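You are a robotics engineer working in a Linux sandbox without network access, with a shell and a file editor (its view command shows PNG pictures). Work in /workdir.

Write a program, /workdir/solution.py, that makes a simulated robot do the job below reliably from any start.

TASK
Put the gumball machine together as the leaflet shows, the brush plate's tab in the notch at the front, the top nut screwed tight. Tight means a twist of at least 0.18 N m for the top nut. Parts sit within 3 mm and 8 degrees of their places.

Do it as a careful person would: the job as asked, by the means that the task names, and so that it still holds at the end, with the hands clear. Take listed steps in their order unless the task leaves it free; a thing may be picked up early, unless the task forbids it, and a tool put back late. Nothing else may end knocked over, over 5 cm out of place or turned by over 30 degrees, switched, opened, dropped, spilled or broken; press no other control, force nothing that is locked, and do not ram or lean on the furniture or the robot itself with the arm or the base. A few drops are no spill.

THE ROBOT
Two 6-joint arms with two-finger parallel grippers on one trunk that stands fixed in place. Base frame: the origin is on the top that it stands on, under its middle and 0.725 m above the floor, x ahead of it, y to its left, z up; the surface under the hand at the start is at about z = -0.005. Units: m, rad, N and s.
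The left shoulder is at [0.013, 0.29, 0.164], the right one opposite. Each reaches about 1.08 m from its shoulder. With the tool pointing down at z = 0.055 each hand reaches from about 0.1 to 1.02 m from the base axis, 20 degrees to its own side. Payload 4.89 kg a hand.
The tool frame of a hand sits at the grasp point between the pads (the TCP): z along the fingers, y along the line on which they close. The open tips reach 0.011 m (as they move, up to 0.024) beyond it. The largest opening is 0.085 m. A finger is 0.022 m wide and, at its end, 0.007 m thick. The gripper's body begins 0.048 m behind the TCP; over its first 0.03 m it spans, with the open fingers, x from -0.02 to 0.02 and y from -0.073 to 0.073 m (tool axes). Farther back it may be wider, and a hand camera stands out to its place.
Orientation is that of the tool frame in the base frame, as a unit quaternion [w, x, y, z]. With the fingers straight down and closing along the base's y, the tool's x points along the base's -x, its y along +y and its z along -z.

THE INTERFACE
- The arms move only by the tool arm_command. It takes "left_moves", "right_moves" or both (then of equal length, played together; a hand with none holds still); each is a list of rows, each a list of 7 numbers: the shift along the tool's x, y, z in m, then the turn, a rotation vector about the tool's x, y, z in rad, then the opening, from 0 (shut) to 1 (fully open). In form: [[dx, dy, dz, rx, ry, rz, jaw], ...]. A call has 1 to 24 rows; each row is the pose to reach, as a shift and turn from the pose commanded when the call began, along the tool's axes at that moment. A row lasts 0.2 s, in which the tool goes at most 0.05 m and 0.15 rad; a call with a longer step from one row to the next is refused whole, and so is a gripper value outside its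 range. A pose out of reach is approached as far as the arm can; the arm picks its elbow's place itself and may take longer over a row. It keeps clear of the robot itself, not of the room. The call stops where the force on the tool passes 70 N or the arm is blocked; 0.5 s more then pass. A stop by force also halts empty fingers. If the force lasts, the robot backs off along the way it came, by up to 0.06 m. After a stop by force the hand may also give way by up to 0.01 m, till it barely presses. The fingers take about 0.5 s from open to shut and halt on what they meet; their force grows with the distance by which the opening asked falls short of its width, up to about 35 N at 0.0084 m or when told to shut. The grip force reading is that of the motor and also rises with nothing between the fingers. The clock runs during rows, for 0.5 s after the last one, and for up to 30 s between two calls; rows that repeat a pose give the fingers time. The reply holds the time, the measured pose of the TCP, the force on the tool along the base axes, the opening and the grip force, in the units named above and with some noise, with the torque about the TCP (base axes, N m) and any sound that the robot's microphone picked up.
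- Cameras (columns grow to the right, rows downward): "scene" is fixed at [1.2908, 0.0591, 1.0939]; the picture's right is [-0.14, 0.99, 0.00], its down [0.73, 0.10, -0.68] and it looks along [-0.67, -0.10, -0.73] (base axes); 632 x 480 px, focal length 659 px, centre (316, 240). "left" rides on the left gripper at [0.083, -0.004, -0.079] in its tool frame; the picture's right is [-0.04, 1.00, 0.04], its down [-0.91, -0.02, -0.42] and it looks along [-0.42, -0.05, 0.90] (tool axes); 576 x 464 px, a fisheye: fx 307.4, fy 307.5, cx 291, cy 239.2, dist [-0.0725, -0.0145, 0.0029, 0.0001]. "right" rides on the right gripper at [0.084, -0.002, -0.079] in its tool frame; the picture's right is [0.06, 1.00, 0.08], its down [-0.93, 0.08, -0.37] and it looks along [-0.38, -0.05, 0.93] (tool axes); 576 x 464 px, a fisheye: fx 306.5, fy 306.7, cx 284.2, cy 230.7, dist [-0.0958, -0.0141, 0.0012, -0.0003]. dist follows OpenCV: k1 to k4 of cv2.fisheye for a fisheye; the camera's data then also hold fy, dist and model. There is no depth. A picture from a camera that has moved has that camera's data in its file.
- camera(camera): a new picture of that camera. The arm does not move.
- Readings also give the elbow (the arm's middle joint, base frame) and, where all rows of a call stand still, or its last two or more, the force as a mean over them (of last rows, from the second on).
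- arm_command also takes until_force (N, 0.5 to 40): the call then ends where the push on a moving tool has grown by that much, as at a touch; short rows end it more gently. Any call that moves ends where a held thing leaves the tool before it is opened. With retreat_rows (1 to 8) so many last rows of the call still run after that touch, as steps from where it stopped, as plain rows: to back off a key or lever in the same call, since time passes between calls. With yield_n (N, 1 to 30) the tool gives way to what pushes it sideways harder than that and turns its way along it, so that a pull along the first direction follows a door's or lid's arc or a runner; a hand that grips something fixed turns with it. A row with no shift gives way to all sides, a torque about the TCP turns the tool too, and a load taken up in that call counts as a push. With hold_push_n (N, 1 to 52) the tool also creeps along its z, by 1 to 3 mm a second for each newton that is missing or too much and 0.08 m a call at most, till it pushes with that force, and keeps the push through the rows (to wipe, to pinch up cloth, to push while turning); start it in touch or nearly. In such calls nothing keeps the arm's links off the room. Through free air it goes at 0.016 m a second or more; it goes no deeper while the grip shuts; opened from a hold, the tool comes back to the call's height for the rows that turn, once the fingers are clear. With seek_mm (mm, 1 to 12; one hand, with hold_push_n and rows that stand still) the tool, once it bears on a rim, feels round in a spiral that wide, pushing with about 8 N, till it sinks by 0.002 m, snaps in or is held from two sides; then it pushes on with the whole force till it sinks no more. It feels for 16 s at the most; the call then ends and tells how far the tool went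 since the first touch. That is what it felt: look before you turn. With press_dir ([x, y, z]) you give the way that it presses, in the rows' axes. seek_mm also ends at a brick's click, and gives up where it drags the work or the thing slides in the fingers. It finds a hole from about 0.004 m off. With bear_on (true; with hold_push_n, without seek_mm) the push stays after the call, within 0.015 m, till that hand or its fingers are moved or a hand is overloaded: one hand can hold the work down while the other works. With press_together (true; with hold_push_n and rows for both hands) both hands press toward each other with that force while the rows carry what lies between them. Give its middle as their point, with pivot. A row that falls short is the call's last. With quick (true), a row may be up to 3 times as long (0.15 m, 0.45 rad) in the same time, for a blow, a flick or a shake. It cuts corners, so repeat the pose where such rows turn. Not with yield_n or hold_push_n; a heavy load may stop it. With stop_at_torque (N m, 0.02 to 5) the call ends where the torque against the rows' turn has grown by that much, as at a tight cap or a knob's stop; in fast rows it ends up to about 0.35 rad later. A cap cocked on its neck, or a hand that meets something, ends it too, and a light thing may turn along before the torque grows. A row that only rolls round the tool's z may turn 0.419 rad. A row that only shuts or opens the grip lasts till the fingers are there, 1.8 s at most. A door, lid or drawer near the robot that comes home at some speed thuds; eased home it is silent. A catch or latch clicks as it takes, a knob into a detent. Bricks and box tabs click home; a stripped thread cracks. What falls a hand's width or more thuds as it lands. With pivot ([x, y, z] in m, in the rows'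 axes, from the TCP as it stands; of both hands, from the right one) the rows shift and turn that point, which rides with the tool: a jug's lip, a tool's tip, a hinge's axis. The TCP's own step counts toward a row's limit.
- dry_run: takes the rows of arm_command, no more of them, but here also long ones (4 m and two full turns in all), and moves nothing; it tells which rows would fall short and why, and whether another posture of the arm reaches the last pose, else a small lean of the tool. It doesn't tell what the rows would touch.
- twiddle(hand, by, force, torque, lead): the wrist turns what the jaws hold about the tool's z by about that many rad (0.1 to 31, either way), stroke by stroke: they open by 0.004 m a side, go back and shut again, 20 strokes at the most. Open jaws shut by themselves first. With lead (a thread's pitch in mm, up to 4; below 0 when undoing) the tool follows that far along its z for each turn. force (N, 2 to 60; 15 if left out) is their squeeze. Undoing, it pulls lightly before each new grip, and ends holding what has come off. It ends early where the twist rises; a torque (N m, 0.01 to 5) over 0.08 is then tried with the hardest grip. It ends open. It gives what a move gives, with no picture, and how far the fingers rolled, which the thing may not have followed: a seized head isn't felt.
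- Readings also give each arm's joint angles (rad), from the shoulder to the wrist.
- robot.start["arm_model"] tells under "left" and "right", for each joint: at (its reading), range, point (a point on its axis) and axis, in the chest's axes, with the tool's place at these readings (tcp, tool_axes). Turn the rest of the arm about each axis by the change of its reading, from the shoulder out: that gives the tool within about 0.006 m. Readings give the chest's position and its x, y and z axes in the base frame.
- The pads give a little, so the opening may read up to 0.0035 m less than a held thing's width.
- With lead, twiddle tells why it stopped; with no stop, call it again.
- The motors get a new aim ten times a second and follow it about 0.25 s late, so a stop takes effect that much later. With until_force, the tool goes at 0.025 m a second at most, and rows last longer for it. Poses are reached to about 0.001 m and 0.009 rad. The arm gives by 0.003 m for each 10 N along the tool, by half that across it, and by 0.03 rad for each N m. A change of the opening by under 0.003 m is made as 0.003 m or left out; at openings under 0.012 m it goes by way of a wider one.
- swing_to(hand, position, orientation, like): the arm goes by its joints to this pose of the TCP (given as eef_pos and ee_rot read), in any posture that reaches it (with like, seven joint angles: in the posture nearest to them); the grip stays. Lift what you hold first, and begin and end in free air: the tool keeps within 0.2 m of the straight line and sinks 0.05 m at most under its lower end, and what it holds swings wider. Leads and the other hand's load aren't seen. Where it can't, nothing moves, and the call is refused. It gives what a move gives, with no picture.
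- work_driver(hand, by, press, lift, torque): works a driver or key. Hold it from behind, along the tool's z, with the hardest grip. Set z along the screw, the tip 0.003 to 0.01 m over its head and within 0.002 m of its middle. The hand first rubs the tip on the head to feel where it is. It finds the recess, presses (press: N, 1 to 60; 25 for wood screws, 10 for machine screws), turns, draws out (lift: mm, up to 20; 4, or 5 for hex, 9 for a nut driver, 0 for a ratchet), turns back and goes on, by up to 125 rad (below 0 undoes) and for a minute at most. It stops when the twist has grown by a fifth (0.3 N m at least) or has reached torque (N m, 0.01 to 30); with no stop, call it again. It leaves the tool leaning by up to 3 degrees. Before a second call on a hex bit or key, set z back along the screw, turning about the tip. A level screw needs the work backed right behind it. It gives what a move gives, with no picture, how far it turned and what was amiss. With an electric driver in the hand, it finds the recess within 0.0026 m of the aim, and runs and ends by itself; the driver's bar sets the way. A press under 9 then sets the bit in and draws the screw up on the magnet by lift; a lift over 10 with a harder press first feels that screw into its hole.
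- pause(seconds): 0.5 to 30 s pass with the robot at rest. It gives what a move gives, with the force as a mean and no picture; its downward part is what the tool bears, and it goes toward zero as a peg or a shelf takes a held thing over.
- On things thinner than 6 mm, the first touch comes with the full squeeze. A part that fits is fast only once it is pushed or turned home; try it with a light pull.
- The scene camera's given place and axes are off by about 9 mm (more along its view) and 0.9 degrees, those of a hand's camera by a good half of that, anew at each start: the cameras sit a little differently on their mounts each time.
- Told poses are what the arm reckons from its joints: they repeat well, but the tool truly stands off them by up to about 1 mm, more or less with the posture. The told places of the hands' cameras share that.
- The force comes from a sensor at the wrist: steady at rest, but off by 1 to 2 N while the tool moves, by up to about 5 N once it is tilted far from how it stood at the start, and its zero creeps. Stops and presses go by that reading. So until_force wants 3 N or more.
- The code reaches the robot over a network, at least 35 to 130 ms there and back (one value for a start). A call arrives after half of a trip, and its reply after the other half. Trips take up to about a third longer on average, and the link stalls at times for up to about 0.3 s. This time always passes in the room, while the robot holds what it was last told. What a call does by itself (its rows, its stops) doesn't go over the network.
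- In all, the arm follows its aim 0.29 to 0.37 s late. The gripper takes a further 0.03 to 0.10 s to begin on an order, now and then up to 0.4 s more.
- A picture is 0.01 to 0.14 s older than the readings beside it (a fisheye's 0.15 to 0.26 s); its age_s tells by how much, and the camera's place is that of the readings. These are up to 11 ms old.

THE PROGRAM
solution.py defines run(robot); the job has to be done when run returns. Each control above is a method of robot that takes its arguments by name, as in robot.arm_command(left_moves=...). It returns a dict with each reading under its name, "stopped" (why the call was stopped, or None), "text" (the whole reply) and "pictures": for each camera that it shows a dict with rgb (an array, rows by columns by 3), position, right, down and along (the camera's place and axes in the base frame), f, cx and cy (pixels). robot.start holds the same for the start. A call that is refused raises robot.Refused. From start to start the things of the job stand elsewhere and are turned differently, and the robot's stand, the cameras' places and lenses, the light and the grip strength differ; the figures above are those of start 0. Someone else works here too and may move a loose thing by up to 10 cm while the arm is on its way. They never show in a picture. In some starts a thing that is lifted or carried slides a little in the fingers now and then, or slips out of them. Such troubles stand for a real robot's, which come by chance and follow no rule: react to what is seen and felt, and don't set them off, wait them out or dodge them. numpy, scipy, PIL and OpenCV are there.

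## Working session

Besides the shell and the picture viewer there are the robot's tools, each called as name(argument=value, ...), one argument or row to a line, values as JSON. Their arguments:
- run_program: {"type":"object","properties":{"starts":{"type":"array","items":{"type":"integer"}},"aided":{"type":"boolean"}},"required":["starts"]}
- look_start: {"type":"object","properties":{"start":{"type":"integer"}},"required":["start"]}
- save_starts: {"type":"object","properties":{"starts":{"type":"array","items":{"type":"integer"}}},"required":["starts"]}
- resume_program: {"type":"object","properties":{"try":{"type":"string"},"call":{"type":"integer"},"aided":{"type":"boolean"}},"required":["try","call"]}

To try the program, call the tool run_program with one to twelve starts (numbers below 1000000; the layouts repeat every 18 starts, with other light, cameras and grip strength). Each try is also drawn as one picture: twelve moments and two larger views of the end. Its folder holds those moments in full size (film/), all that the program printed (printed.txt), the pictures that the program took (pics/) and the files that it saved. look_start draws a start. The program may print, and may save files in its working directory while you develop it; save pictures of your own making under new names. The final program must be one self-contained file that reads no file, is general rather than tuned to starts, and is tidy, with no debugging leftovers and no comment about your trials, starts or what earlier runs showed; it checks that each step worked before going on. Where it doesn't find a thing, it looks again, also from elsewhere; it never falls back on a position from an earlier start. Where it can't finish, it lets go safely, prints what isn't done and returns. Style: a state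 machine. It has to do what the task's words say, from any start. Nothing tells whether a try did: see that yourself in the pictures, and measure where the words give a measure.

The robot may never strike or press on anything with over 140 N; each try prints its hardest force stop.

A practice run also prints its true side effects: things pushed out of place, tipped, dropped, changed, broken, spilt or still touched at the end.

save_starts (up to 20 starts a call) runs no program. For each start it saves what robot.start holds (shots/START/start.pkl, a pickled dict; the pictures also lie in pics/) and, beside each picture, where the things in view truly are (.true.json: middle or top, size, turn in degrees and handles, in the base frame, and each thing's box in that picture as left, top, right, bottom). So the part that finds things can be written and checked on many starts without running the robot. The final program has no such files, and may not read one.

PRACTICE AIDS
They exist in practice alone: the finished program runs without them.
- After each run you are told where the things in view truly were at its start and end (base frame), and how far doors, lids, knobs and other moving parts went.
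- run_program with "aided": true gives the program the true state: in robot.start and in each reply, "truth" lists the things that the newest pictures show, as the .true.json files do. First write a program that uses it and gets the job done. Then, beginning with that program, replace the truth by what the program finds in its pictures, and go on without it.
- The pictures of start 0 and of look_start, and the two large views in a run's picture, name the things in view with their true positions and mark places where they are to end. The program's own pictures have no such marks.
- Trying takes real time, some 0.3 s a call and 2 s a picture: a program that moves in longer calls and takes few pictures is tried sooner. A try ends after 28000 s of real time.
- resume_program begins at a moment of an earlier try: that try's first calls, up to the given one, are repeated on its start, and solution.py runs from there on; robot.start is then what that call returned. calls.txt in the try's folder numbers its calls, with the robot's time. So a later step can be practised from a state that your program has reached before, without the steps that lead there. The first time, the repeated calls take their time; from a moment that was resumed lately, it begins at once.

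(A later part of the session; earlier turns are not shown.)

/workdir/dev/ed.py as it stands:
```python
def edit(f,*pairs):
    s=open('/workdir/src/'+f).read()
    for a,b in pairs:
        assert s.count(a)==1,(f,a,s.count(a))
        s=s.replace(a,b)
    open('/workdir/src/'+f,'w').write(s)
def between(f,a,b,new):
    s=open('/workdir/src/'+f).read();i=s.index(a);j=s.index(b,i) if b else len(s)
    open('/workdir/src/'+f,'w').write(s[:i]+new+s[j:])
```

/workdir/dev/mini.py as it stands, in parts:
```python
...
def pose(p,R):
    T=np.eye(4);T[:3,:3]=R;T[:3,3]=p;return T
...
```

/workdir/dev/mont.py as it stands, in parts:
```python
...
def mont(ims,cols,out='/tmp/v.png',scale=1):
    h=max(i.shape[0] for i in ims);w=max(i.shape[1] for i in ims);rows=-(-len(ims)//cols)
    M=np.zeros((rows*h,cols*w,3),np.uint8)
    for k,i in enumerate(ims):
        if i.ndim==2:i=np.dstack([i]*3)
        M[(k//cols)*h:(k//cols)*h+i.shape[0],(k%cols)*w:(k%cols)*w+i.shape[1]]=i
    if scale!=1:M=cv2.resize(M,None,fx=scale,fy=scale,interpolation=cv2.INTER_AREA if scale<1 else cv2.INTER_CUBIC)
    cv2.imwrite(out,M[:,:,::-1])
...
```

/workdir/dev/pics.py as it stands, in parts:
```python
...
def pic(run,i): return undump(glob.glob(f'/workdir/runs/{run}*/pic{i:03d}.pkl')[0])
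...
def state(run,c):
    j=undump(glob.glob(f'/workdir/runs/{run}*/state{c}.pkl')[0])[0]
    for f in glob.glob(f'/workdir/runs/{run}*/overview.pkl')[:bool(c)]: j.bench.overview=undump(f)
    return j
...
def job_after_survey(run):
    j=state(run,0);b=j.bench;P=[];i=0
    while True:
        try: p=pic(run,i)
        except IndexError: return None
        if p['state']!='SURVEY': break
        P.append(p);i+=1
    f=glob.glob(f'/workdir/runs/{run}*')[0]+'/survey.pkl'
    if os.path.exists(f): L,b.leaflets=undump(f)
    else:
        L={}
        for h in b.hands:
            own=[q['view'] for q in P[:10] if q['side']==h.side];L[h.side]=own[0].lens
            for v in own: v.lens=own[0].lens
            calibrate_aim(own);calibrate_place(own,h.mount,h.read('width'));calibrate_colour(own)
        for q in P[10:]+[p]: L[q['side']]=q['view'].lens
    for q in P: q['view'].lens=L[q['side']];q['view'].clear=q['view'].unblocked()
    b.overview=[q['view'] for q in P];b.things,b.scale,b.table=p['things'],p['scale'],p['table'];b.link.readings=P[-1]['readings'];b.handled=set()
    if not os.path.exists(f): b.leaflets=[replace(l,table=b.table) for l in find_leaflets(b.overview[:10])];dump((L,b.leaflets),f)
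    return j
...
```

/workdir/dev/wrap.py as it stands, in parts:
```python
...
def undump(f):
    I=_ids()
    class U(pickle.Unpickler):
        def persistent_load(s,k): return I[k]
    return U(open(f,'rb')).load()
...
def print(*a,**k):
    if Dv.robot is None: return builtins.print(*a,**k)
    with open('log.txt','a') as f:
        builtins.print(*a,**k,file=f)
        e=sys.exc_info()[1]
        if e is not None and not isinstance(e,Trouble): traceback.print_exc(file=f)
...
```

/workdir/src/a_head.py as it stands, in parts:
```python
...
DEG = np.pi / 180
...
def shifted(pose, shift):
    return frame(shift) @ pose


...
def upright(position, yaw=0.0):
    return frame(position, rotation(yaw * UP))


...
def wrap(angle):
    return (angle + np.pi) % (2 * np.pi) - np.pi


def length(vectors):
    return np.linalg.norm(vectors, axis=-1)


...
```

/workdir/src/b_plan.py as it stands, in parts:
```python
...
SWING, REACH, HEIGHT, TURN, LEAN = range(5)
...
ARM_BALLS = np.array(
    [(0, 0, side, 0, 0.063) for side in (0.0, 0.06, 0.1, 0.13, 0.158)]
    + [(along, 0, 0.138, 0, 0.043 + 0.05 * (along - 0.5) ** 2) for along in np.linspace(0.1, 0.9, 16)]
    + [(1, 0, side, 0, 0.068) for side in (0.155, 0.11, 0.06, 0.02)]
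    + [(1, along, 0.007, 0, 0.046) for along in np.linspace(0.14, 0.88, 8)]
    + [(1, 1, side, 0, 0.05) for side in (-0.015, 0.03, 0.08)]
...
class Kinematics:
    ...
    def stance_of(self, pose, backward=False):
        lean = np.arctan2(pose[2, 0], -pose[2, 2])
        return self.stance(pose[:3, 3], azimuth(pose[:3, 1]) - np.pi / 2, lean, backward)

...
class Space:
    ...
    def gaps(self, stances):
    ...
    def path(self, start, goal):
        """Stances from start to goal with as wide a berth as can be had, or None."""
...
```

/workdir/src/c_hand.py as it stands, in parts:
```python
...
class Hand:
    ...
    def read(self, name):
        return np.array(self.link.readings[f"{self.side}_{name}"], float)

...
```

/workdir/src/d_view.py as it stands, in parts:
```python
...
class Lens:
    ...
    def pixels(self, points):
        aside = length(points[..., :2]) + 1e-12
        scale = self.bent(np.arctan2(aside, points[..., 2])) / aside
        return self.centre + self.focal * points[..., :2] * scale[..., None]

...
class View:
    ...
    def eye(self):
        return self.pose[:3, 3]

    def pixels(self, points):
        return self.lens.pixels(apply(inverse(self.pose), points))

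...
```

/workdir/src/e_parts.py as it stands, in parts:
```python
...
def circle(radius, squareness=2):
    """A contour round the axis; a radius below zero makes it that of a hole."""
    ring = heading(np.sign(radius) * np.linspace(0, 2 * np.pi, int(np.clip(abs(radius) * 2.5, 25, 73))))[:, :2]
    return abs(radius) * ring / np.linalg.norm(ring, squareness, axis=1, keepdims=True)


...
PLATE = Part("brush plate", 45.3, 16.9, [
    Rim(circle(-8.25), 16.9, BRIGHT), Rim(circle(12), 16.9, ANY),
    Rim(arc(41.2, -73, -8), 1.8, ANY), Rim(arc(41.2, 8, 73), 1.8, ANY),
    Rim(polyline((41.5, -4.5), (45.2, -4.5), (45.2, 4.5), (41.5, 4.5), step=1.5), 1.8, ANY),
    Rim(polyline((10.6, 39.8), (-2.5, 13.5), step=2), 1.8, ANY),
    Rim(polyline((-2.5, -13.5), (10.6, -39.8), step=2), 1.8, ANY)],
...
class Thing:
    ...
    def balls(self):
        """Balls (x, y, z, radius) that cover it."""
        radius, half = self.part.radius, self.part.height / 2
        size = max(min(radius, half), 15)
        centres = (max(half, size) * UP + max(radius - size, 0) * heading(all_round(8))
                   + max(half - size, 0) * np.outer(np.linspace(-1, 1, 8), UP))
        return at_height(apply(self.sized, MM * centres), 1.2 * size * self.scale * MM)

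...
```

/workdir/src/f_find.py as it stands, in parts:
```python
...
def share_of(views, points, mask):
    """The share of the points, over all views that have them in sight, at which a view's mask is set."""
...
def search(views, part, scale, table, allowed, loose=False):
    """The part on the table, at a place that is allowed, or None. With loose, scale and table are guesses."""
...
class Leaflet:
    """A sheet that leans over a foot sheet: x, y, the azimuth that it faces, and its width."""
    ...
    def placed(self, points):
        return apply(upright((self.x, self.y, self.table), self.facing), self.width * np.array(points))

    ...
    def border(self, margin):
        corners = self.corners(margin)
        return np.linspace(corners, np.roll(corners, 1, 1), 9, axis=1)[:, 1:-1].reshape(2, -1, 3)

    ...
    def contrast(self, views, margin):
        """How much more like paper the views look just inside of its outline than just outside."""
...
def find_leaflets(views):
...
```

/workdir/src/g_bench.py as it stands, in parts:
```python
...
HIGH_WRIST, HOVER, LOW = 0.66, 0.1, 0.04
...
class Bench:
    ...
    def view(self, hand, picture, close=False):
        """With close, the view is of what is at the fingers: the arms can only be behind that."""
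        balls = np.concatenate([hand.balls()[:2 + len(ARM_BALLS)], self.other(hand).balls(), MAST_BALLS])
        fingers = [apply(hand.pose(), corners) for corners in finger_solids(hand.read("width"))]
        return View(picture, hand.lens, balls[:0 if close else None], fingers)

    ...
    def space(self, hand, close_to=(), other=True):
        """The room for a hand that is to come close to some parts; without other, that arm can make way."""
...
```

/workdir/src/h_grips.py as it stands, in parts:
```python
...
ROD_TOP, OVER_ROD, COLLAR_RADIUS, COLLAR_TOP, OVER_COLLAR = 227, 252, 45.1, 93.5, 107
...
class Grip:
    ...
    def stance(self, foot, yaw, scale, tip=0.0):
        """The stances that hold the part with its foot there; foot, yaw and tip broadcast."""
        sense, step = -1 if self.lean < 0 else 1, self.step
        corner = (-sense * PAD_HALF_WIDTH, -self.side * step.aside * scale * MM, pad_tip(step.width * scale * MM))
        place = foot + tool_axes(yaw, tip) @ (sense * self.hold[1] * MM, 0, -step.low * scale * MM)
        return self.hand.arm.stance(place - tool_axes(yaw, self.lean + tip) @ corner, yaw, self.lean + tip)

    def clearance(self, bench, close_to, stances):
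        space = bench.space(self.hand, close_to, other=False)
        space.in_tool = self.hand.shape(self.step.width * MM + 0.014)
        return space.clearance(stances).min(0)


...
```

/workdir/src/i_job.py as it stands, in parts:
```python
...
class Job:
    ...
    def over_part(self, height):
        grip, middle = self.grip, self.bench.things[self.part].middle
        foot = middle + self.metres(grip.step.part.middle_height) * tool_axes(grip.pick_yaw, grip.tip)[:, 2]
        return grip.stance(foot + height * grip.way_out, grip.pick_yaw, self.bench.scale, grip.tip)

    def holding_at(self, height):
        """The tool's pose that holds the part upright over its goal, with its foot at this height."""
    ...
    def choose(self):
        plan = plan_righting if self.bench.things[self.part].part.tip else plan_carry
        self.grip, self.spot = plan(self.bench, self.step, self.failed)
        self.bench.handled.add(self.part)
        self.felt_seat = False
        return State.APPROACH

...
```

View /workdir/runs/047_start205/film.png

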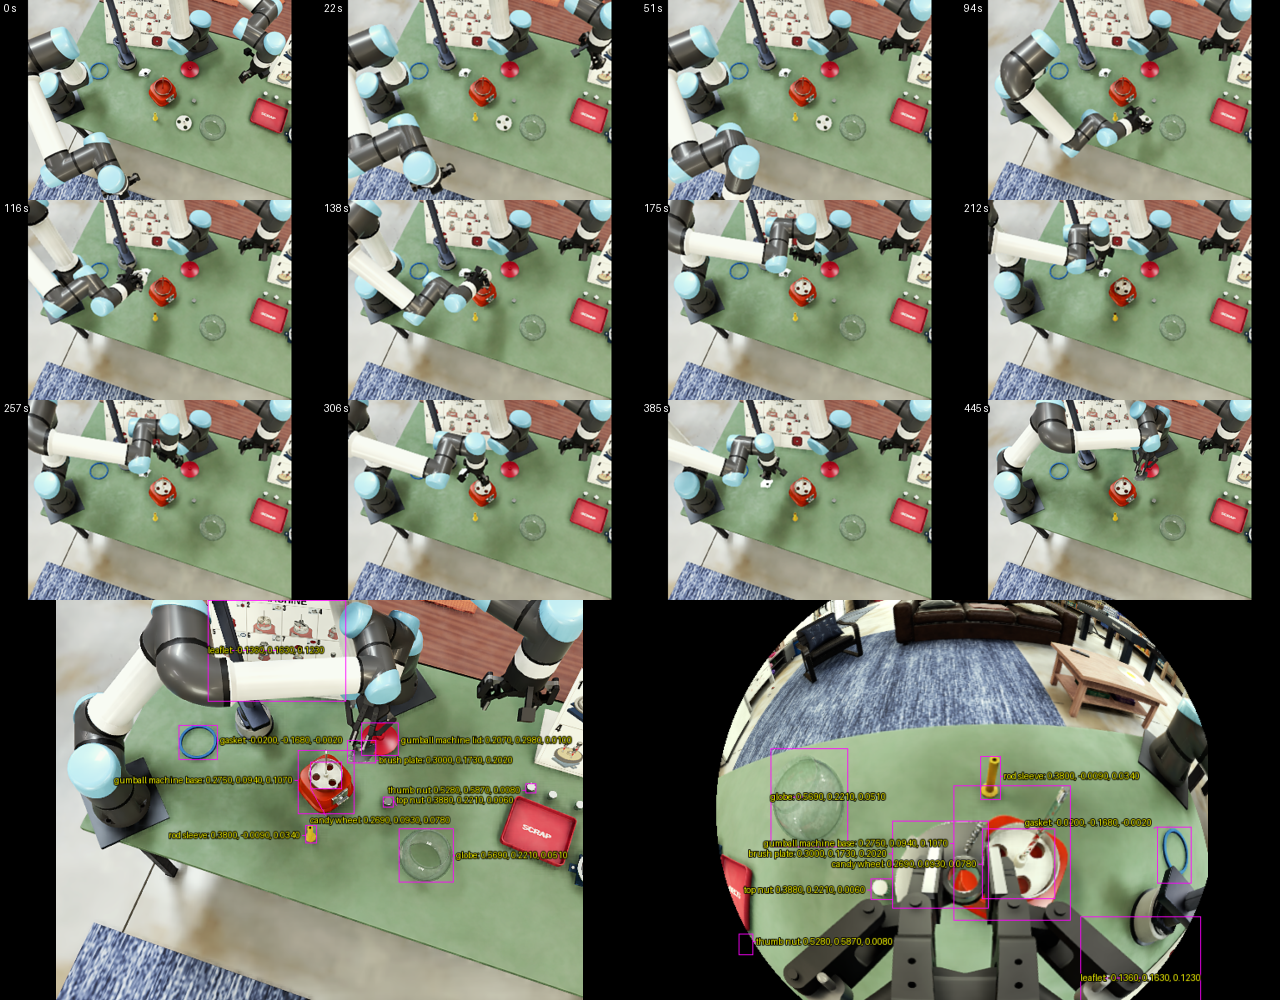

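```bash
cd /workdir && cat > /tmp/t.py <<'EOF'
exec(open('/workdir/dev/pics.py').read())
for c in (170,182,185,191,192):
    j=state('047_start205',c);b=j.bench;L,R=b.hands
    sp=b.space(R);s=R.stance();g=sp.gaps(s[None])[0]
    ce,ra=R.arm.balls(s[None],sp.in_tool);ob=L.balls()
    D=length(ce[0][:,None]-ob[None,:,:3])-ra[:,None]-ob[:,3]
    print(c,'L',L.stance(),'R',s,'gap',g.min(),g.argmin(),'arm-arm',D.min(),np.unravel_index(D.argmin(),D.shape))
    if c==191:
        goal=j.holding_at(OVER_ROD)
        for t in np.linspace(0,1,6):
            s=R.arm.stance_of(shifted(R.pose(),t*(goal-R.pose())[:3,3]));ce,ra=R.arm.balls(s[None],sp.in_tool)
            D=length(ce[0][:,None]-ob[None,:,:3])-ra[:,None]-ob[:,3];print('  ',t,D.min(),np.unravel_index(D.argmin(),D.shape))
        print(b.space(L).swings,[ (l.x,l.y,l.facing,l.width) for l in b.leaflets])
j=state('047_start205',100);b=j.bench;L,R=b.hands;j.choose();g=j.grip
print(g.hold,g.pick_yaw/DEG,g.place_yaw/DEG,g.room)
st=j.over_part(HOVER);print('from',R.stance(),'to',st,L.stance())
for o in (True,False):
    sp=b.space(R,[PLATE],other=o);G=sp.gaps(st[None])[0];print(G.min(),G.argmin(),sp.clearance(st),len(ARM_BALLS))
EOF
python /tmp/t.py; grep -h "out of reach" runs/0[34]*/replies.txt | sed 's/[0-9.]\+/N/g' | sort | uniq -c;  grep -c "would meet" runs/0[234]*/replies.txt | grep -v ":0"
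```

```text
170 L [0.371  0.3502 0.6605 2.1987 0.0006] R [ 0.9969  0.3056  0.4101 -0.2047  0.0003] gap 0.06560976917736812 55 arm-arm 0.2469171716877861 (np.int64(49), np.int64(6))
182 L [0.371  0.3502 0.6605 2.1987 0.0006] R [ 0.2666  0.2511  0.1979 -1.1698  0.9814] gap 0.03242606136787493 64 arm-arm 0.24325665710786382 (np.int64(63), np.int64(6))
185 L [0.3707 0.3502 0.6605 2.1989 0.0006] R [1.251  0.6613 0.4057 0.9641 0.9885] gap -0.0001405117601022271 39 arm-arm -0.00014051176010224098 (np.int64(39), np.int64(16))
191 L [0.3707 0.3502 0.6605 2.1989 0.0006] R [1.2764 0.7491 0.406  0.9865 0.985 ] gap 0.008891491810982831 36 arm-arm 0.008891491810982775 (np.int64(36), np.int64(19))
   0.0 0.008891491810982775 (np.int64(36), np.int64(19))
   0.2 0.007323521423236286 (np.int64(37), np.int64(18))
   0.4 0.005469732092114564 (np.int64(37), np.int64(18))
   0.6000000000000001 0.0034046717281352792 (np.int64(38), np.int64(17))
   0.8 -0.003442877373605102 (np.int64(39), np.int64(16))
   1.0 -0.008877703544261248 (np.int64(39), np.int64(16))
[np.float64(-0.5194329079786327), np.float64(2.67451962317099)] [(np.float64(0.548795397852916), np.float64(0.8627989285509778), np.float64(5.480310674163235), np.float64(0.41169492603647373)), (np.float64(-0.0636714923841018), np.float64(0.2897373816297491), np.float64(5.765753426926578), np.float64(0.40296871410911456))]
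192 L [0.3707 0.3502 0.6605 2.1989 0.0006] R [1.2765 0.7492 0.4058 0.9864 0.985 ] gap 0.008850664871160575 36 arm-arm 0.008850664871160659 (np.int64(36), np.int64(19))
(56, 5) 120.29682842768598 311.84005170865504 0.013028015480964102
from [1.0827 0.4372 0.4108 1.0134 0.0003] to [1.4321 0.6476 0.2587 0.6675 0.9774] [0.371  0.3502 0.6605 2.1987 0.0006]
-0.024387688864394123 39 -0.024387688864394123 39
0.009793400071683035 55 0.009793400071683035 39
      2 left hand out of reach, approached as far as the arm can: row N (row N: the arm would meet the other arm; short by N m and N rad)
      1 right hand out of reach, approached as far as the arm can: row N (row N: joint N at its end (N is at the shoulder); short by N m and N rad)
     11 right hand out of reach, approached as far as the arm can: row N (row N: the arm would meet the other arm; short by N m and N rad)
     11 right hand out of reach, approached as far as the arm can: row N (row N: the arm would meet the robot's body; short by N m and N rad)
runs/034_start22/replies.txt:1
runs/041_start86/replies.txt:2
runs/043_start133/replies.txt:6
runs/043_start146/replies.txt:2
runs/044_start158/replies.txt:1
runs/044_start159/replies.txt:1
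runs/045_start164/replies.txt:2
runs/047_start205/replies.txt:9
```

```bash
cd /workdir && cat > /tmp/t.py <<'EOF'
exec(open('/workdir/dev/pics.py').read())
for run,c in (('047_start205',100),('041_start79',None),('044_start151',None),('043_start133',None)):
    cs=sorted(int(re.search(r'state(\d+)',f)[1]) for f in glob.glob(f'/workdir/runs/{run}/state*.pkl'))
    try: j=state(run,c or cs[3])
    except Exception as e: print(run,e);continue
    b=j.bench;L,R=b.hands
    print(run,[np.array((l.x,l.y,l.facing,l.width)) for l in b.leaflets],L.stance())
    sp=b.space(L,other=False)
    for sw in np.arange(-0.6,2.7,0.26):
        o=[]
        for r in (0.2,0.4):
            s=np.array([sw,r,HIGH_WRIST,L.stance()[TURN],0]);g=sp.gaps(s[None])[0];o+=['%.3f (%d)'%(g.min(),g.argmin())]
        print('  %.2f'%sw,o)
EOF
python /tmp/t.py; sed -n 95,175p src/f_find.py
```

```text
047_start205 [array([0.5488, 0.8628, 5.4803, 0.4117]), array([-0.0637,  0.2897,  5.7658,  0.403 ])] [0.371  0.3502 0.6605 2.1987 0.0006]
  -0.60 ['-0.133 (4)', '-0.133 (4)']
  -0.34 ['-0.087 (0)', '-0.087 (0)']
  -0.08 ['-0.087 (0)', '-0.087 (0)']
  0.18 ['-0.087 (0)', '-0.087 (0)']
  0.44 ['-0.087 (0)', '-0.087 (0)']
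  0.70 ['-0.087 (0)', '-0.087 (0)']
  0.96 ['-0.087 (0)', '-0.087 (0)']
  1.22 ['-0.087 (0)', '-0.087 (0)']
  1.48 ['-0.087 (0)', '-0.087 (0)']
  1.74 ['-0.087 (0)', '-0.087 (0)']
  2.00 ['-0.087 (0)', '-0.087 (0)']
  2.26 ['-0.087 (0)', '-0.087 (0)']
  2.52 ['-0.087 (0)', '-0.087 (0)']
041_start79 list index out of range
044_start151 [array([0.5497, 0.8555, 5.49  , 0.4098]), array([-0.1354,  0.1612,  5.6971,  0.4135])] [0.1292 0.3997 0.6598 0.9547 0.001 ]
  -0.60 ['-0.182 (4)', '-0.182 (4)']
  -0.34 ['-0.090 (2)', '-0.090 (2)']
  -0.08 ['-0.007 (2)', '-0.007 (2)']
  0.18 ['0.043 (1)', '0.043 (1)']
  0.44 ['0.067 (21)', '0.091 (1)']
  0.70 ['0.048 (21)', '0.126 (7)']
  0.96 ['0.078 (22)', '0.132 (43)']
  1.22 ['0.093 (24)', '0.132 (43)']
  1.48 ['0.124 (24)', '0.127 (7)']
  1.74 ['0.125 (43)', '0.132 (43)']
  2.00 ['0.125 (43)', '0.132 (43)']
  2.26 ['0.125 (43)', '0.132 (43)']
  2.52 ['0.125 (43)', '0.132 (43)']
043_start133 [array([-0.1396,  0.1627,  5.7162,  0.4122])] [ 0.389   0.3999  0.6593  1.0657 -0.003 ]
  -0.60 ['-0.155 (4)', '-0.155 (4)']
  -0.34 ['-0.059 (2)', '-0.059 (2)']
  -0.08 ['0.008 (1)', '0.008 (1)']
  0.18 ['0.044 (1)', '0.044 (1)']
  0.44 ['0.067 (21)', '0.092 (1)']
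  0.70 ['0.048 (21)', '0.132 (43)']
  0.96 ['0.078 (22)', '0.132 (43)']
  1.22 ['0.093 (24)', '0.132 (43)']
  1.48 ['0.124 (24)', '0.132 (43)']
  1.74 ['0.125 (43)', '0.132 (43)']
  2.00 ['0.125 (43)', '0.132 (43)']
  2.26 ['0.125 (43)', '0.132 (43)']
  2.52 ['0.125 (43)', '0.132 (43)']


@dataclass
class Leaflet:
    """A sheet that leans over a foot sheet: x, y, the azimuth that it faces, and its width."""
    x: float
    y: float
    facing: float
    width: float
    table: float = -0.005

    FRONT = np.array([0.229, 0, 0])                             # in widths; both sheets begin here
    SHEETS = np.array([(-0.364, 0, 0.632), (-0.458, 0, 0)])

    def placed(self, points):
        return apply(upright((self.x, self.y, self.table), self.facing), self.width * np.array(points))

    def corners(self, margin=0.0):
        """The corners of both sheets (2 x 4 x 3, in widths), grown by a margin."""
        grown = margin / self.width
        return np.array([[self.FRONT + far * sheet + (2 * far - 1) * grown * unit(sheet) + (0, side * (0.5 + grown), 0)
                          for far, side in ((0, -1), (0, 1), (1, 1), (1, -1))] for sheet in self.SHEETS])

    def border(self, margin):
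        corners = self.corners(margin)
        return np.linspace(corners, np.roll(corners, 1, 1), 9, axis=1)[:, 1:-1].reshape(2, -1, 3)

    def planes(self):
        slopes = np.array([0, 30, 60, 90, 120, 145, 171.5])[:, None] * DEG
        normals = np.concatenate([np.cos(slopes) * heading(self.facing) + np.sin(slopes) * UP,
                                  heading(self.facing + np.array([-1, 1]) * np.pi / 2)])
        return np.column_stack([normals, np.max(self.placed(self.corners()) @ normals.T, (0, 1))])

    def contrast(self, views, margin):
        """How much more like paper the views look just inside of its outline than just outside."""
        inside, outside = (self.placed(self.border(side * margin)).reshape(-1, 3) for side in (-1, 1))
        eyes = np.array([view.eye for view in views])[:, None]
        rays, free = outside - eyes, True
        for corners in self.placed(self.corners()):
            sides = np.cross(corners - eyes, np.roll(corners, 1, 0) - eyes) @ rays.transpose(0, 2, 1)
            free = free & (np.abs(np.sign(sides).sum(1)) < 4)
        total, count = 0, 20
        for view, chosen in zip(views, free):
            pixels = view.pixels([inside[chosen], outside[chosen]])
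            clear = sample(view.clear, pixels, cv2.INTER_NEAREST).all(0)
            total, count = total + np.sum((1, -1) @ sample(view.paper, pixels)[:, clear]), count + clear.sum()
        return total / count


def find_leaflets(views):
    cell = 0.02
    grid = MAP_CORNER - 0.2 + cell * np.moveaxis(np.indices((85, 140)), 0, -1)
    layers = []
    for height in np.arange(-0.04, 0.33, cell):
        pixels = [view.pixels(np.insert(grid, 2, height, -1)) for view in views]
        clear = np.array([sample(view.clear, at, cv2.INTER_NEAREST) for view, at in zip(views, pixels)])
        paper = np.array([sample(view.paper, at) for view, at in zip(views, pixels)])
        layers.append((np.sum(clear * paper, 0) / (clear.sum(0) + 0.5)) ** 2)
    templates = [Leaflet(0, 0, facing, 0.42) for facing in all_round(48)]
    scores = np.array([sum(-side * np.roll(layers[z + 2], (-x, -y), (0, 1)) for side in (-1, 1)
                           for x, y, z in np.rint(leaflet.placed(leaflet.border(0.035 * side)[0]) / cell).astype(int))
                       for leaflet in templates])
    peaks = np.argwhere(scores == ndimage.maximum_filter(scores, 7, mode="wrap"))
    fits = []
    for turn, row, column in peaks[np.argsort(-scores[tuple(peaks.T)])[:10]]:
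        values = np.array([*grid[row, column], templates[turn].facing, 0.42])
        for margin in (0.025, 0.01):
            fit = optimize.minimize(
                lambda values: -Leaflet(*values).contrast(views, margin), values, method="Nelder-Mead",
                options=dict(initial_simplex=values + margin * np.eye(5, 4, -1) * [1, 1, 4, 1], maxfev=70))
            values = fit.x
        leaflet = Leaflet(*values)
        face = leaflet.placed([leaflet.border(-margin)[0] for margin in np.linspace(0.02, 0.12, 8)])
        fits.append((-fit.fun * min(1, share_of(views, face, lambda view: view.ink) / 0.1), leaflet))
    leaflets = []
    for score, leaflet in sorted(fits, key=lambda fit: -fit[0]):
        if score > 0.3 and all(np.hypot(leaflet.x - other.x, leaflet.y - other.y) > 0.3 for other in leaflets):
            leaflets.append(replace(leaflet, width=leaflet.width - 0.007))      # white sheets bloom
    return leaflets
```

```bash
cd /workdir && rm -f /tmp/v.png && cat > /tmp/t.py <<'EOF'
exec(open('/workdir/dev/pics.py').read())
j=state('047_start205',100);b=j.bench
V=b.overview[:12];l=b.leaflets[1];t=Leaflet(-0.138,0.162,5.70,0.419)
for m in (0.025,0.01): print(replace(l,width=l.width+.007).contrast(V,m),t.contrast(V,m))
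ims=[]
for v in V:
    im=v.rgb.copy();im[v.clear==0]//=3;n=0
    for L,c in ((l,(255,0,0)),(t,(0,255,255))):
        P=v.pixels(L.placed(L.border(0)).reshape(-1,3))
        for p in P:
            if 0<p[0]<576 and 0<p[1]<464: cv2.circle(im,tuple(int(a) for a in p),3,c,-1);n+=1
    if n>20: ims.append(im)
print(len(ims));mont(ims[:6],3,scale=.8)
EOF
python /tmp/t.py
```

```text
0.5563925535307598 0.6167349806027033
0.5285950053838038 0.5714346370881512
9
```

View /tmp/v.png

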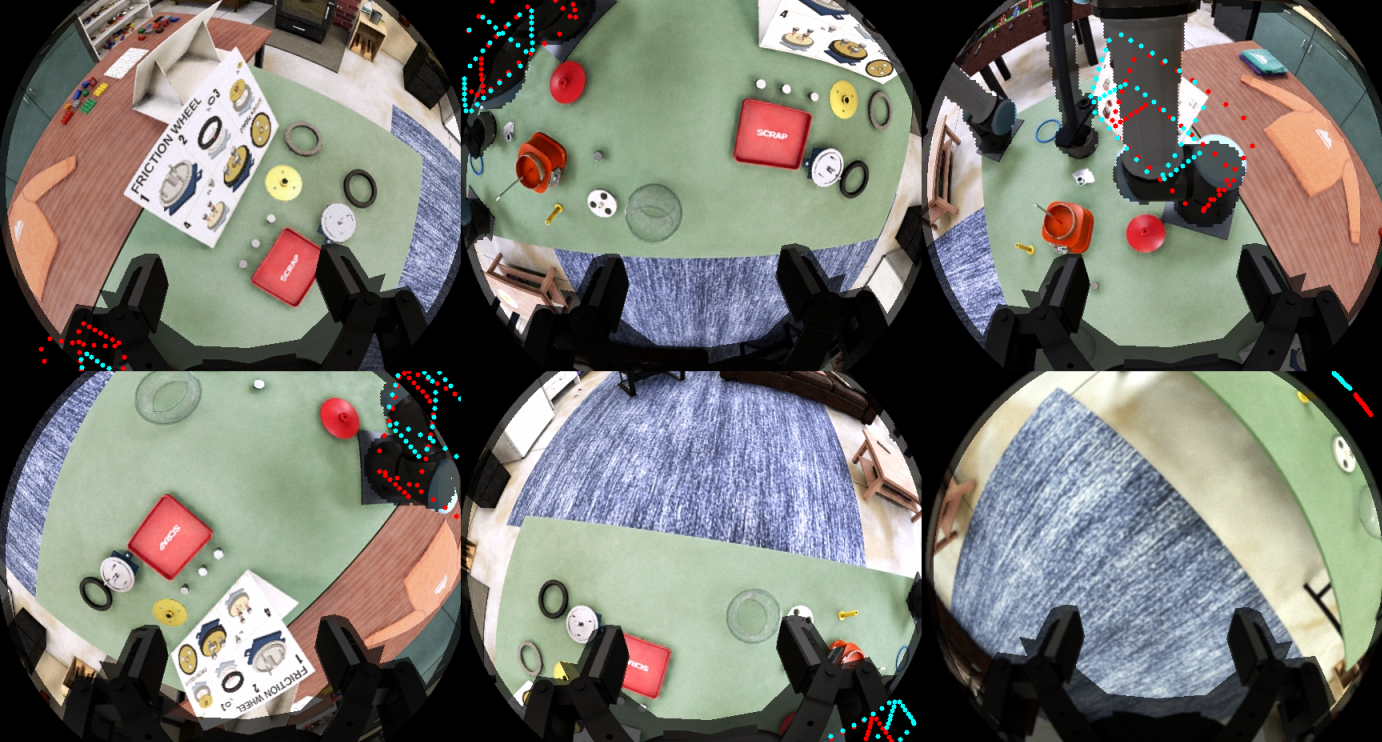

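```bash
cd /workdir && cat > dev/t_leaf.py <<'EOF'
exec(open('/workdir/dev/pics.py').read())
R=[os.path.basename(os.path.dirname(f)) for f in sorted(glob.glob('/workdir/runs/0[34]*/pic011.pkl')) if os.path.exists(os.path.dirname(f)+'/state0.pkl')]
R=[r for r in R if r>'036']
k=int(sys.argv[1])
for run in R[k::2]:
    try:
        T={}
        for i in range(14):
            for t in pic(run,i)['readings'].get('truth',[]):
                if t['name']=='leaflet': T[tuple(np.round(t['centre'][:2],2))]=t
        if os.path.exists(f'/workdir/runs/{run}/overview.pkl'): V=undump(f'/workdir/runs/{run}/overview.pkl')[:12]
        else: V=job_after_survey(run).bench.overview[:10]
    except Exception as e: print(run,'skip',repr(e));continue
    t0=time.time();L=find_leaflets(V);o=[]
    for t in T.values():
        c=np.array(t['centre']);e=[(c-l.placed([(0,0,0)])[0])@upright((0,0,0),l.facing)[:3,:2] for l in L]
        if not e: o.append('MISSED');continue
        a=int(np.argmin(length(np.array(e))));o.append('%s %d dw %.0f'%((e[a]*1e3).round(),wrap(L[a].facing-(t['yaw']-90)*DEG)/DEG,L[a].width*1e3-max(t['size'][:2])*1e3)+(' BAD' if length(e[a])>.03 else ''))
    print(run,int(run.split('start')[1])%18,len(L),'%.0fs'%(time.time()-t0),o,flush=True)
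EOF
(python dev/t_leaf.py 0 > /tmp/l0.txt 2>&1 & python dev/t_leaf.py 1 > /tmp/l1.txt 2>&1; wait); sort /tmp/l0.txt /tmp/l1.txt | tr -d "'" | tr -s ' '
```

```text
036_start26 8 2 3s [[-1. 1.] 0 dw -4]
036_start40 4 2 3s [[-1. 4.] -1 dw 8]
037_start36 0 1 3s [[-1. 3.] 0 dw -2]
037_start37 1 1 3s [[-1. 2.] 0 dw 3]
037_start38 2 1 3s [[2. 1.] 0 dw -0]
037_start39 3 1 3s [[-1. 3.] 0 dw 2]
037_start41 5 1 3s [[-1. 3.] 0 dw -2]
037_start42 6 2 3s [[-0. 3.] 0 dw -0]
041_start58 4 2 3s [[0. 3.] 1 dw 2]
041_start79 7 2 3s [[-3. 4.] 0 dw 3]
041_start80 8 2 3s [[ 2. 12.] 0 dw 8, [-2. -1.] 1 dw -0]
041_start81 9 1 3s [[1. 1.] 0 dw -2]
041_start82 10 2 3s [[1. 3.] 0 dw 3]
041_start83 skip IndexError(list index out of range)
041_start84 12 2 3s [[ 1. -0.] 0 dw 3]
041_start85 13 2 3s [[0. 6.] 0 dw 2]
041_start86 14 2 3s [[1. 5.] 0 dw 0]
041_start87 15 2 3s [[3. 0.] 1 dw -9]
041_start88 16 2 3s [[3. 2.] 1 dw 5]
041_start89 17 2 3s [[-1. -2.] 0 dw 2]
042_start126 0 1 3s [[ 5. -7.] 0 dw 24]
042_start128 2 1 3s [[2. 5.] 0 dw 1]
042_start131 5 2 3s [[0. 3.] 0 dw 3]
042_start137 11 2 3s [[3. 2.] 1 dw 2]
043_start133 7 1 3s [[3. 2.] 1 dw 5]
043_start135 9 2 3s [[-2. 0.] 0 dw -6]
043_start144 0 2 3s [[-1. -1.] 0 dw 1]
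043_start146 2 1 3s [[-2. 3.] 0 dw -1]
044_start150 6 2 3s [[0. 2.] 0 dw 1]
044_start151 7 2 3s [[-2. 1.] 0 dw 7]
044_start152 8 2 3s [[-1. -1.] 0 dw -1]
044_start153 9 2 3s [[1. 1.] 0 dw -3]
044_start154 10 2 3s [[0. 2.] 0 dw 0]
044_start155 11 2 3s [[-0. 4.] 1 dw 1]
044_start156 12 0 3s [MISSED]
044_start157 13 2 3s [[-1. 3.] 0 dw 7]
044_start158 14 2 3s [[-2. 4.] 0 dw 2]
044_start159 15 2 3s [[-1. 1.] 0 dw 2]
044_start160 16 2 3s [[16. 23.] 0 dw 45]
044_start161 17 2 3s [[0. 1.] 0 dw 5, [ 5. -8.] 0 dw 7]
045_start162 0 1 3s [[-4. 1.] 0 dw -6]
045_start163 1 1 3s [[10. 13.] 0 dw 26]
045_start164 2 1 3s [[3. 0.] 0 dw 4]
045_start165 3 1 3s [[0. 2.] 0 dw 3]
045_start166 4 2 3s [[-0. 3.] 1 dw 0]
045_start167 5 1 3s [[2. 2.] 0 dw 4]
045_start180 0 1 3s [[1. 2.] 1 dw 3]
045_start181 1 1 3s [[-0. 4.] 0 dw 1]
045_start182 2 1 3s [[3. 6.] 0 dw 7]
045_start183 3 2 3s [[-1. 5.] 0 dw 3]
045_start184 4 2 3s [[-0. 5.] 1 dw 0]
045_start185 5 1 3s [[1. 3.] 0 dw -4]
047_start201 3 1 3s [[-0. 2.] 0 dw -4]
047_start205 7 2 3s [[ -0. -146.] 4 dw -4 BAD]
```

```bash
cd /workdir && rm -f /tmp/v.png && grep -n "def paper" -B22 -A22 src/d_view.py && grep -n "def calibrate_colour" -A22 src/d_view.py && cat > /tmp/t.py <<'EOF'
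exec(open('/workdir/dev/pics.py').read())
V=undump('/workdir/runs/044_start156/overview.pkl')[:12]
s=open('/workdir/src/f_find.py').read();s=s[s.index('def find_leaflets'):].replace("    leaflets = []","    for a,l in fits: print('%.2f %.2f'%(a,l.contrast(views,.01)),np.array([l.x,l.y,l.facing,l.width]))\n    leaflets = []");exec(s)
find_leaflets(V)
print([t for i in range(14) for t in pic('044_start156',i)['readings'].get('truth',[]) if t['name']=='leaflet'][:1])
I=np.argsort([-np.sum(v.ink*v.clear) for v in V])[:3]
mont([V[i].rgb for i in I]+[np.dstack([np.uint8(V[i].paper*255),np.uint8(V[i].paper*255),np.uint8(V[i].ink*255)]) for i in I],3,scale=.8)
EOF
python /tmp/t.py
```

```text
62-        return self.pose[:3, 3]
63-
64-    def pixels(self, points):
65-        return self.lens.pixels(apply(inverse(self.pose), points))
66-
67-    def rays(self, pixels):
68-        return self.lens.rays(np.asarray(pixels, float)) @ self.pose[:3, :3].T
69-
70-    @cached_property
71-    def tones(self):
72-        """For each pixel, on a log scale: how green, how warm and how bright it is."""
73-        logs = np.log(cv2.GaussianBlur(self.smooth, (0, 0), 1) + 8)
74-        return logs @ np.float32([[-0.5, 0.5, 0.33], [1, 0, 0.34], [-0.5, -0.5, 0.33]])
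75-
76-    @cached_property
77-    def table(self):
78-        """Which pixels have the colour of the table."""
79-        green, warm, _ = np.moveaxis(self.tones - self.lens.table_tone, -1, 0)
80-        return np.uint8((green > -0.5 * self.lens.table_green)
81-                        & (np.abs(warm) < 0.04 + 0.35 * (green + self.lens.table_green)))
82-
83-    @cached_property
84:    def paper(self):
85-        """How much each pixel looks like a part of a white sheet, from 0 to 1."""
86-        green, warm, bright = np.moveaxis(self.tones - self.lens.table_tone, -1, 0)
87-        white = np.clip(1 + 2 * bright, 0, 1) * np.clip(-4 * green / self.lens.table_green - 1.7, 0, 1)
88-        white = cv2.morphologyEx(np.float32(white * (np.abs(warm - 0.05) < 0.11)), cv2.MORPH_OPEN, np.ones((3, 3)))
89-        return cv2.morphologyEx(white, cv2.MORPH_CLOSE, cv2.getStructuringElement(cv2.MORPH_ELLIPSE, (21, 21)))
90-
91-    @cached_property
92-    def ink(self):
93-        return np.uint8(cv2.morphologyEx(self.tones[..., 2], cv2.MORPH_BLACKHAT, np.ones((11, 11))) * self.paper > 0.2)
94-
95-    @cached_property
96-    def red(self):
97-        return np.uint8(self.smooth[..., 0] > 1.5 * self.smooth[..., 1] + 5)
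98-
99-    def unblocked(self):
100-        """Which pixels have a free sight."""
101-        centres = apply(inverse(self.pose), self.balls[:, :3])
102-        limits = np.sqrt(np.maximum(1 - (self.balls[:, 3] / length(centres)) ** 2, 0))
103-        clear = np.all(self.lens.all_rays[2::4, 2::4] @ unit(centres).T < limits, -1)
104-        clear = cv2.resize(np.uint8(clear), self.rgb.shape[1::-1]) * (self.lens.all_rays[..., 2] > np.cos(1.07))
105-        for corners in self.solids:
106-            between = np.linspace(corners[:, None], corners[None], 4).reshape(-1, 3)
212:def calibrate_colour(views):
213-    """Learn the tone in which a camera shows the table, and how much greener that is than plain things."""
214-    lens = views[0].lens
215-    tones = np.concatenate([view.tones[(lens.all_rays @ view.pose[2, :3] < -0.5) & (view.clear > 0)]
216-                            for view in views])
217-    parting = np.percentile(tones[:, 0], 90) - 0.05
218-    for _ in range(4):
219-        lens.table_tone = np.median(tones[tones[:, 0] > parting], 0)
220-        plain = (tones[:, 0] < parting) & np.all(np.abs(tones - lens.table_tone) < (1, 0.15, 0.7), 1)
221-        lens.table_green = max(lens.table_tone[0] - np.median(np.append(tones[plain, 0], 0)), 0.06)
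222-        parting = lens.table_tone[0] - lens.table_green / 2
223-
224-
225-def keypoints(view):
226-    """Rays (camera frame) and descriptors of the marks that a view shows when laid flat."""
227-    span = np.linspace(-1.5, 1.5, 840)
228-    ground = np.stack([*np.meshgrid(span, -span), np.full((len(span),) * 2, -1.0)], -1)
229-    ground = (ground @ view.told[:3, :3]).astype(np.float32)
230-    pixels = view.lens.pixels(ground)
231-    grey = sample(cv2.cvtColor(view.rgb, cv2.COLOR_RGB2GRAY), pixels, cv2.INTER_CUBIC)
232-    clear = cv2.erode(sample(view.clear, pixels, cv2.INTER_NEAREST), np.ones((15, 15)))
233-    marks, descriptors = cv2.SIFT_create(2500, contrastThreshold=0.03,
234-                                         enable_precise_upscale=True).detectAndCompute(grey, clear)
0.00 0.04 [0.7691 1.224  3.1344 0.4117]
0.01 0.07 [0.9187 1.3132 1.4263 0.4738]
0.00 0.06 [0.8608 1.3128 1.3752 0.3566]
0.00 0.09 [0.7837 1.2877 1.2463 0.4655]
0.00 0.04 [0.8324 1.2404 0.6328 0.3925]
0.02 0.06 [0.8289 1.0206 4.1561 0.4155]
0.08 0.09 [-0.1903 -0.3646  2.6395  0.389 ]
0.03 0.13 [0.9901 1.028  6.2435 0.3131]
0.00 0.05 [0.6767 1.2231 0.2586 0.3789]
0.02 0.07 [0.6798 1.0304 3.0731 0.4412]
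[{'name': 'leaflet', 'centre': [0.562, 0.599, 0.141], 'size': [0.449, 0.206, 0.284], 'yaw': -85.0, 'tilt': 0, 'foot_top_z': [-0.001, 0.283]}]/tmp/t.py:6: RuntimeWarning: overflow encountered in scalar negative
  I=np.argsort([-np.sum(v.ink*v.clear) for v in V])[:3]
```

View /tmp/v.png

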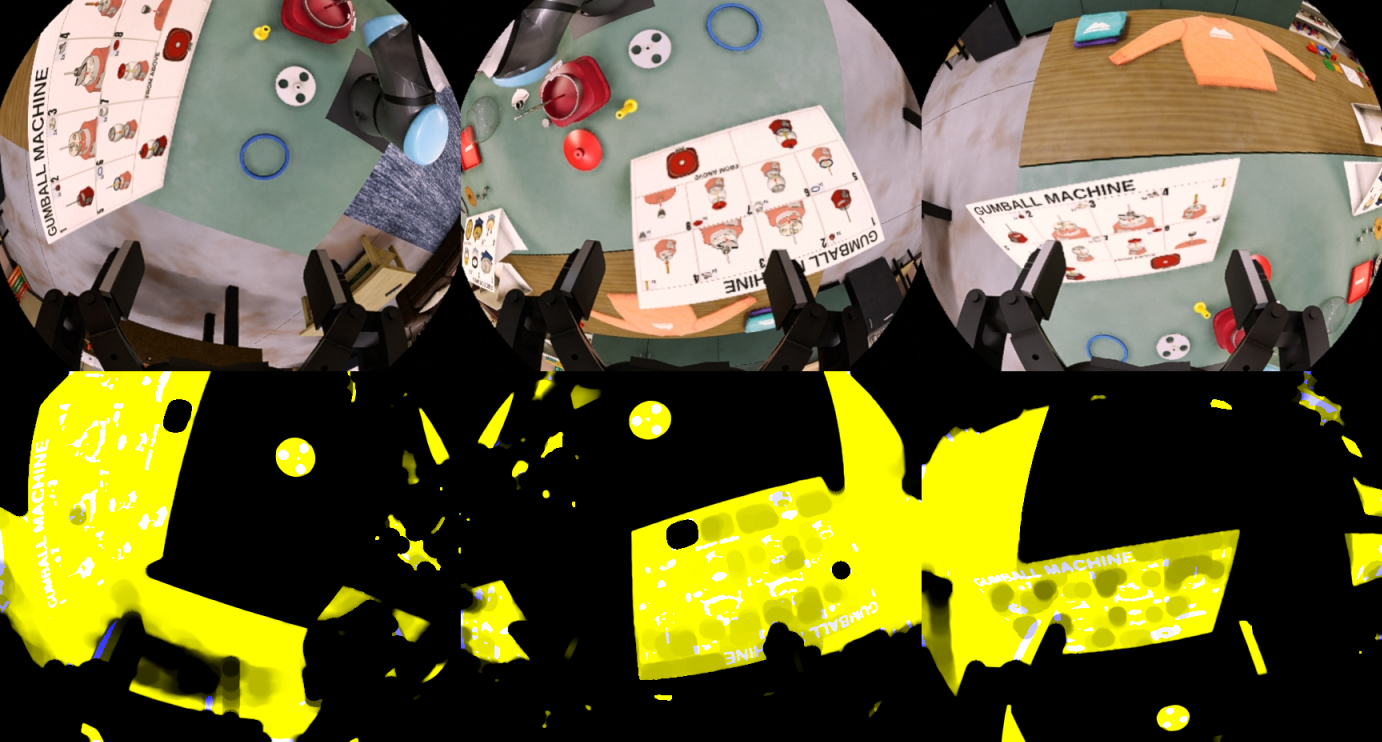

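```bash
cd /workdir && cat > /tmp/e.py <<'EOF'
exec(open('/workdir/dev/ed.py').read())
edit('f_find.py', ('''        return total / count

''','''        return total / count

    def merit(self, views, margin):
        """Its contrast, as far as there is print on its face."""
        face = self.placed([self.border(-inset)[0] for inset in np.linspace(0.02, 0.12, 8)])
        return self.contrast(views, margin) * min(1, share_of(views, face, lambda view: view.ink) / 0.1)

    def slid(self, views):
        """The leaflet at the best place along its width: where its sides are hidden, many places fit well."""
        places = self.placed(np.outer(np.linspace(-0.4, 0.4, 17), (0, 1, 0)))
        return max((replace(self, x=x, y=y) for x, y, _ in places), key=lambda leaflet: leaflet.contrast(views, 0.025))

    def fitted(self, views, margin):
        values = np.array([self.x, self.y, self.facing, self.width])
        return Leaflet(*optimize.minimize(
            lambda values: -Leaflet(*values).contrast(views, margin), values, method="Nelder-Mead",
            options=dict(initial_simplex=values + margin * np.eye(5, 4, -1) * [1, 1, 4, 1], maxfev=70)).x)

'''))
s=open('/workdir/src/f_find.py').read()
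a=s.index('    fits = []\n    for turn, row');
s=s[:a]+'''    guesses = [Leaflet(*grid[row, column], templates[turn].facing, 0.42)
               for turn, row, column in peaks[np.argsort(-scores[tuple(peaks.T)])[:150]]]
    guesses.sort(key=lambda guess: -guess.merit(views, 0.035))
    fits = [guess.fitted(views, 0.025).slid(views).fitted(views, 0.02).fitted(views, 0.01) for guess in guesses[:12]]
    leaflets = []
    for fit in sorted(fits, key=lambda fit: -fit.merit(views, 0.01)):
        if fit.merit(views, 0.01) > 0.3 and all(np.hypot(fit.x - old.x, fit.y - old.y) > 0.3 for old in leaflets):
            leaflets.append(replace(fit, width=fit.width - 0.007))      # white sheets bloom
    return leaflets
'''
open('/workdir/src/f_find.py','w').write(s)
EOF
python /tmp/e.py; sed -i 's/,o,flush=True)/,o,["%.2f"%replace(l,width=l.width+.007).merit(V,.01) for l in L],flush=True)/' dev/t_leaf.py; (python dev/t_leaf.py 0 > /tmp/l0.txt 2>&1 & python dev/t_leaf.py 1 > /tmp/l1.txt 2>&1; wait); sort /tmp/l0.txt /tmp/l1.txt | tr -d "'" | tr -s ' '
```

```text
036_start26 8 2 6s [[-2. -1.] 0 dw -7] [0.78, 0.77]
036_start40 4 2 6s [[-1. 2.] 1 dw 1] [0.73, 0.70]
037_start36 0 2 6s [[-1. 3.] 0 dw -2] [0.82, 0.57]
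037_start37 1 2 6s [[-2. 1.] 0 dw 1] [0.68, 0.61]
037_start38 2 2 7s [[2. 2.] 0 dw -2] [0.78, 0.54]
037_start39 3 2 6s [[-1. 2.] 0 dw 3] [0.76, 0.53]
037_start41 5 2 6s [[1. 5.] 0 dw 3] [0.79, 0.58]
037_start42 6 2 6s [[-0. 3.] 0 dw -1] [0.75, 0.73]
041_start58 4 2 6s [[0. 3.] 1 dw 1] [0.76, 0.72]
041_start79 7 2 6s [[2. 3.] 2 dw 6] [0.69, 0.64]
041_start80 8 2 6s [[ 1. -0.] 0 dw -3, [-2. 0.] 1 dw -0] [0.78, 0.70]
041_start81 9 2 6s [[1. 1.] 0 dw -2] [0.81, 0.62]
041_start82 10 2 6s [[2. 3.] 0 dw 5] [0.74, 0.72]
041_start83 skip IndexError(list index out of range)
041_start84 12 2 5s [[ 2. -0.] 0 dw 4] [0.83, 0.67]
041_start85 13 2 6s [[1. 7.] 0 dw 4] [0.77, 0.73]
041_start86 14 2 5s [[1. 6.] 0 dw 2] [0.71, 0.57]
041_start87 15 2 6s [[2. 0.] 1 dw -9] [0.60, 0.49]
041_start88 16 2 6s [[1. 4.] 1 dw 8] [0.70, 0.61]
041_start89 17 2 6s [[0. 0.] 0 dw 7] [0.77, 0.66]
042_start126 0 3 6s [[0. 3.] 0 dw 3] [0.83, 0.52, 0.31]
042_start128 2 2 6s [[1. 4.] 0 dw -2] [0.78, 0.40]
042_start131 5 2 6s [[0. 3.] 0 dw 3] [0.83, 0.65]
042_start137 11 2 6s [[2. 1.] 0 dw 1] [0.76, 0.74]
043_start133 7 1 7s [[3. 2.] 1 dw 4] [0.67]
043_start135 9 2 7s [[-1. 2.] 0 dw -2] [0.86, 0.66]
043_start144 0 3 7s [[-1. -1.] 0 dw 2] [0.82, 0.57, 0.32]
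043_start146 2 2 7s [[-2. 2.] 0 dw -1] [0.81, 0.47]
044_start150 6 2 7s [[0. 2.] 0 dw 2] [0.78, 0.73]
044_start151 7 2 7s [[-1. 3.] 0 dw 5] [0.75, 0.66]
044_start152 8 3 7s [[-1. 1.] 0 dw -1] [0.78, 0.77, 0.32]
044_start153 9 2 7s [[0. 0.] 0 dw -3] [0.84, 0.67]
044_start154 10 2 8s [[-1. 1.] 0 dw -2] [0.73, 0.64]
044_start155 11 2 7s [[2. 4.] 2 dw 1] [0.79, 0.72]
044_start156 12 1 7s [[-1. -5.] 0 dw -8] [0.31]
044_start157 13 2 7s [[-1. -0.] 0 dw 3] [0.77, 0.77]
044_start158 14 2 7s [[1. 7.] -1 dw 1] [0.62, 0.59]
044_start159 15 2 7s [[-1. 1.] 0 dw -0] [0.78, 0.71]
044_start160 16 2 7s [[10. 11.] 2 dw 23] [0.76, 0.51]
044_start161 17 2 7s [[1. 2.] 0 dw 7, [ 3. -9.] 0 dw 7] [0.86, 0.77]
045_start162 0 2 7s [[-3. 1.] 0 dw -6] [0.55, 0.39]
045_start163 1 2 7s [[1. 0.] 0 dw -1] [0.82, 0.61]
045_start164 2 2 7s [[2. 2.] 0 dw 3] [0.69, 0.43]
045_start165 3 2 7s [[1. 1.] 0 dw 2] [0.82, 0.59]
045_start166 4 2 7s [[-0. 3.] 1 dw 1] [0.73, 0.72]
045_start167 5 2 7s [[2. 1.] 0 dw 4] [0.83, 0.57]
045_start180 0 2 6s [[-1. 2.] 0 dw -4] [0.83, 0.59]
045_start181 1 3 7s [[-1. 4.] 0 dw -5] [0.79, 0.53, 0.31]
045_start182 2 2 6s [[4. 7.] 0 dw 6] [0.62, 0.50]
045_start183 3 2 7s [[-1. 7.] 0 dw 1] [0.85, 0.68]
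045_start184 4 2 6s [[-0. 5.] 1 dw -0] [0.74, 0.73]
045_start185 5 2 6s [[1. 3.] 0 dw -3] [0.74, 0.40]
047_start201 3 2 6s [[-1. 3.] 0 dw -5] [0.84, 0.60]
047_start205 7 3 6s [[ -1. -145.] 4 dw -2 BAD] [0.80, 0.54, 0.32]
```

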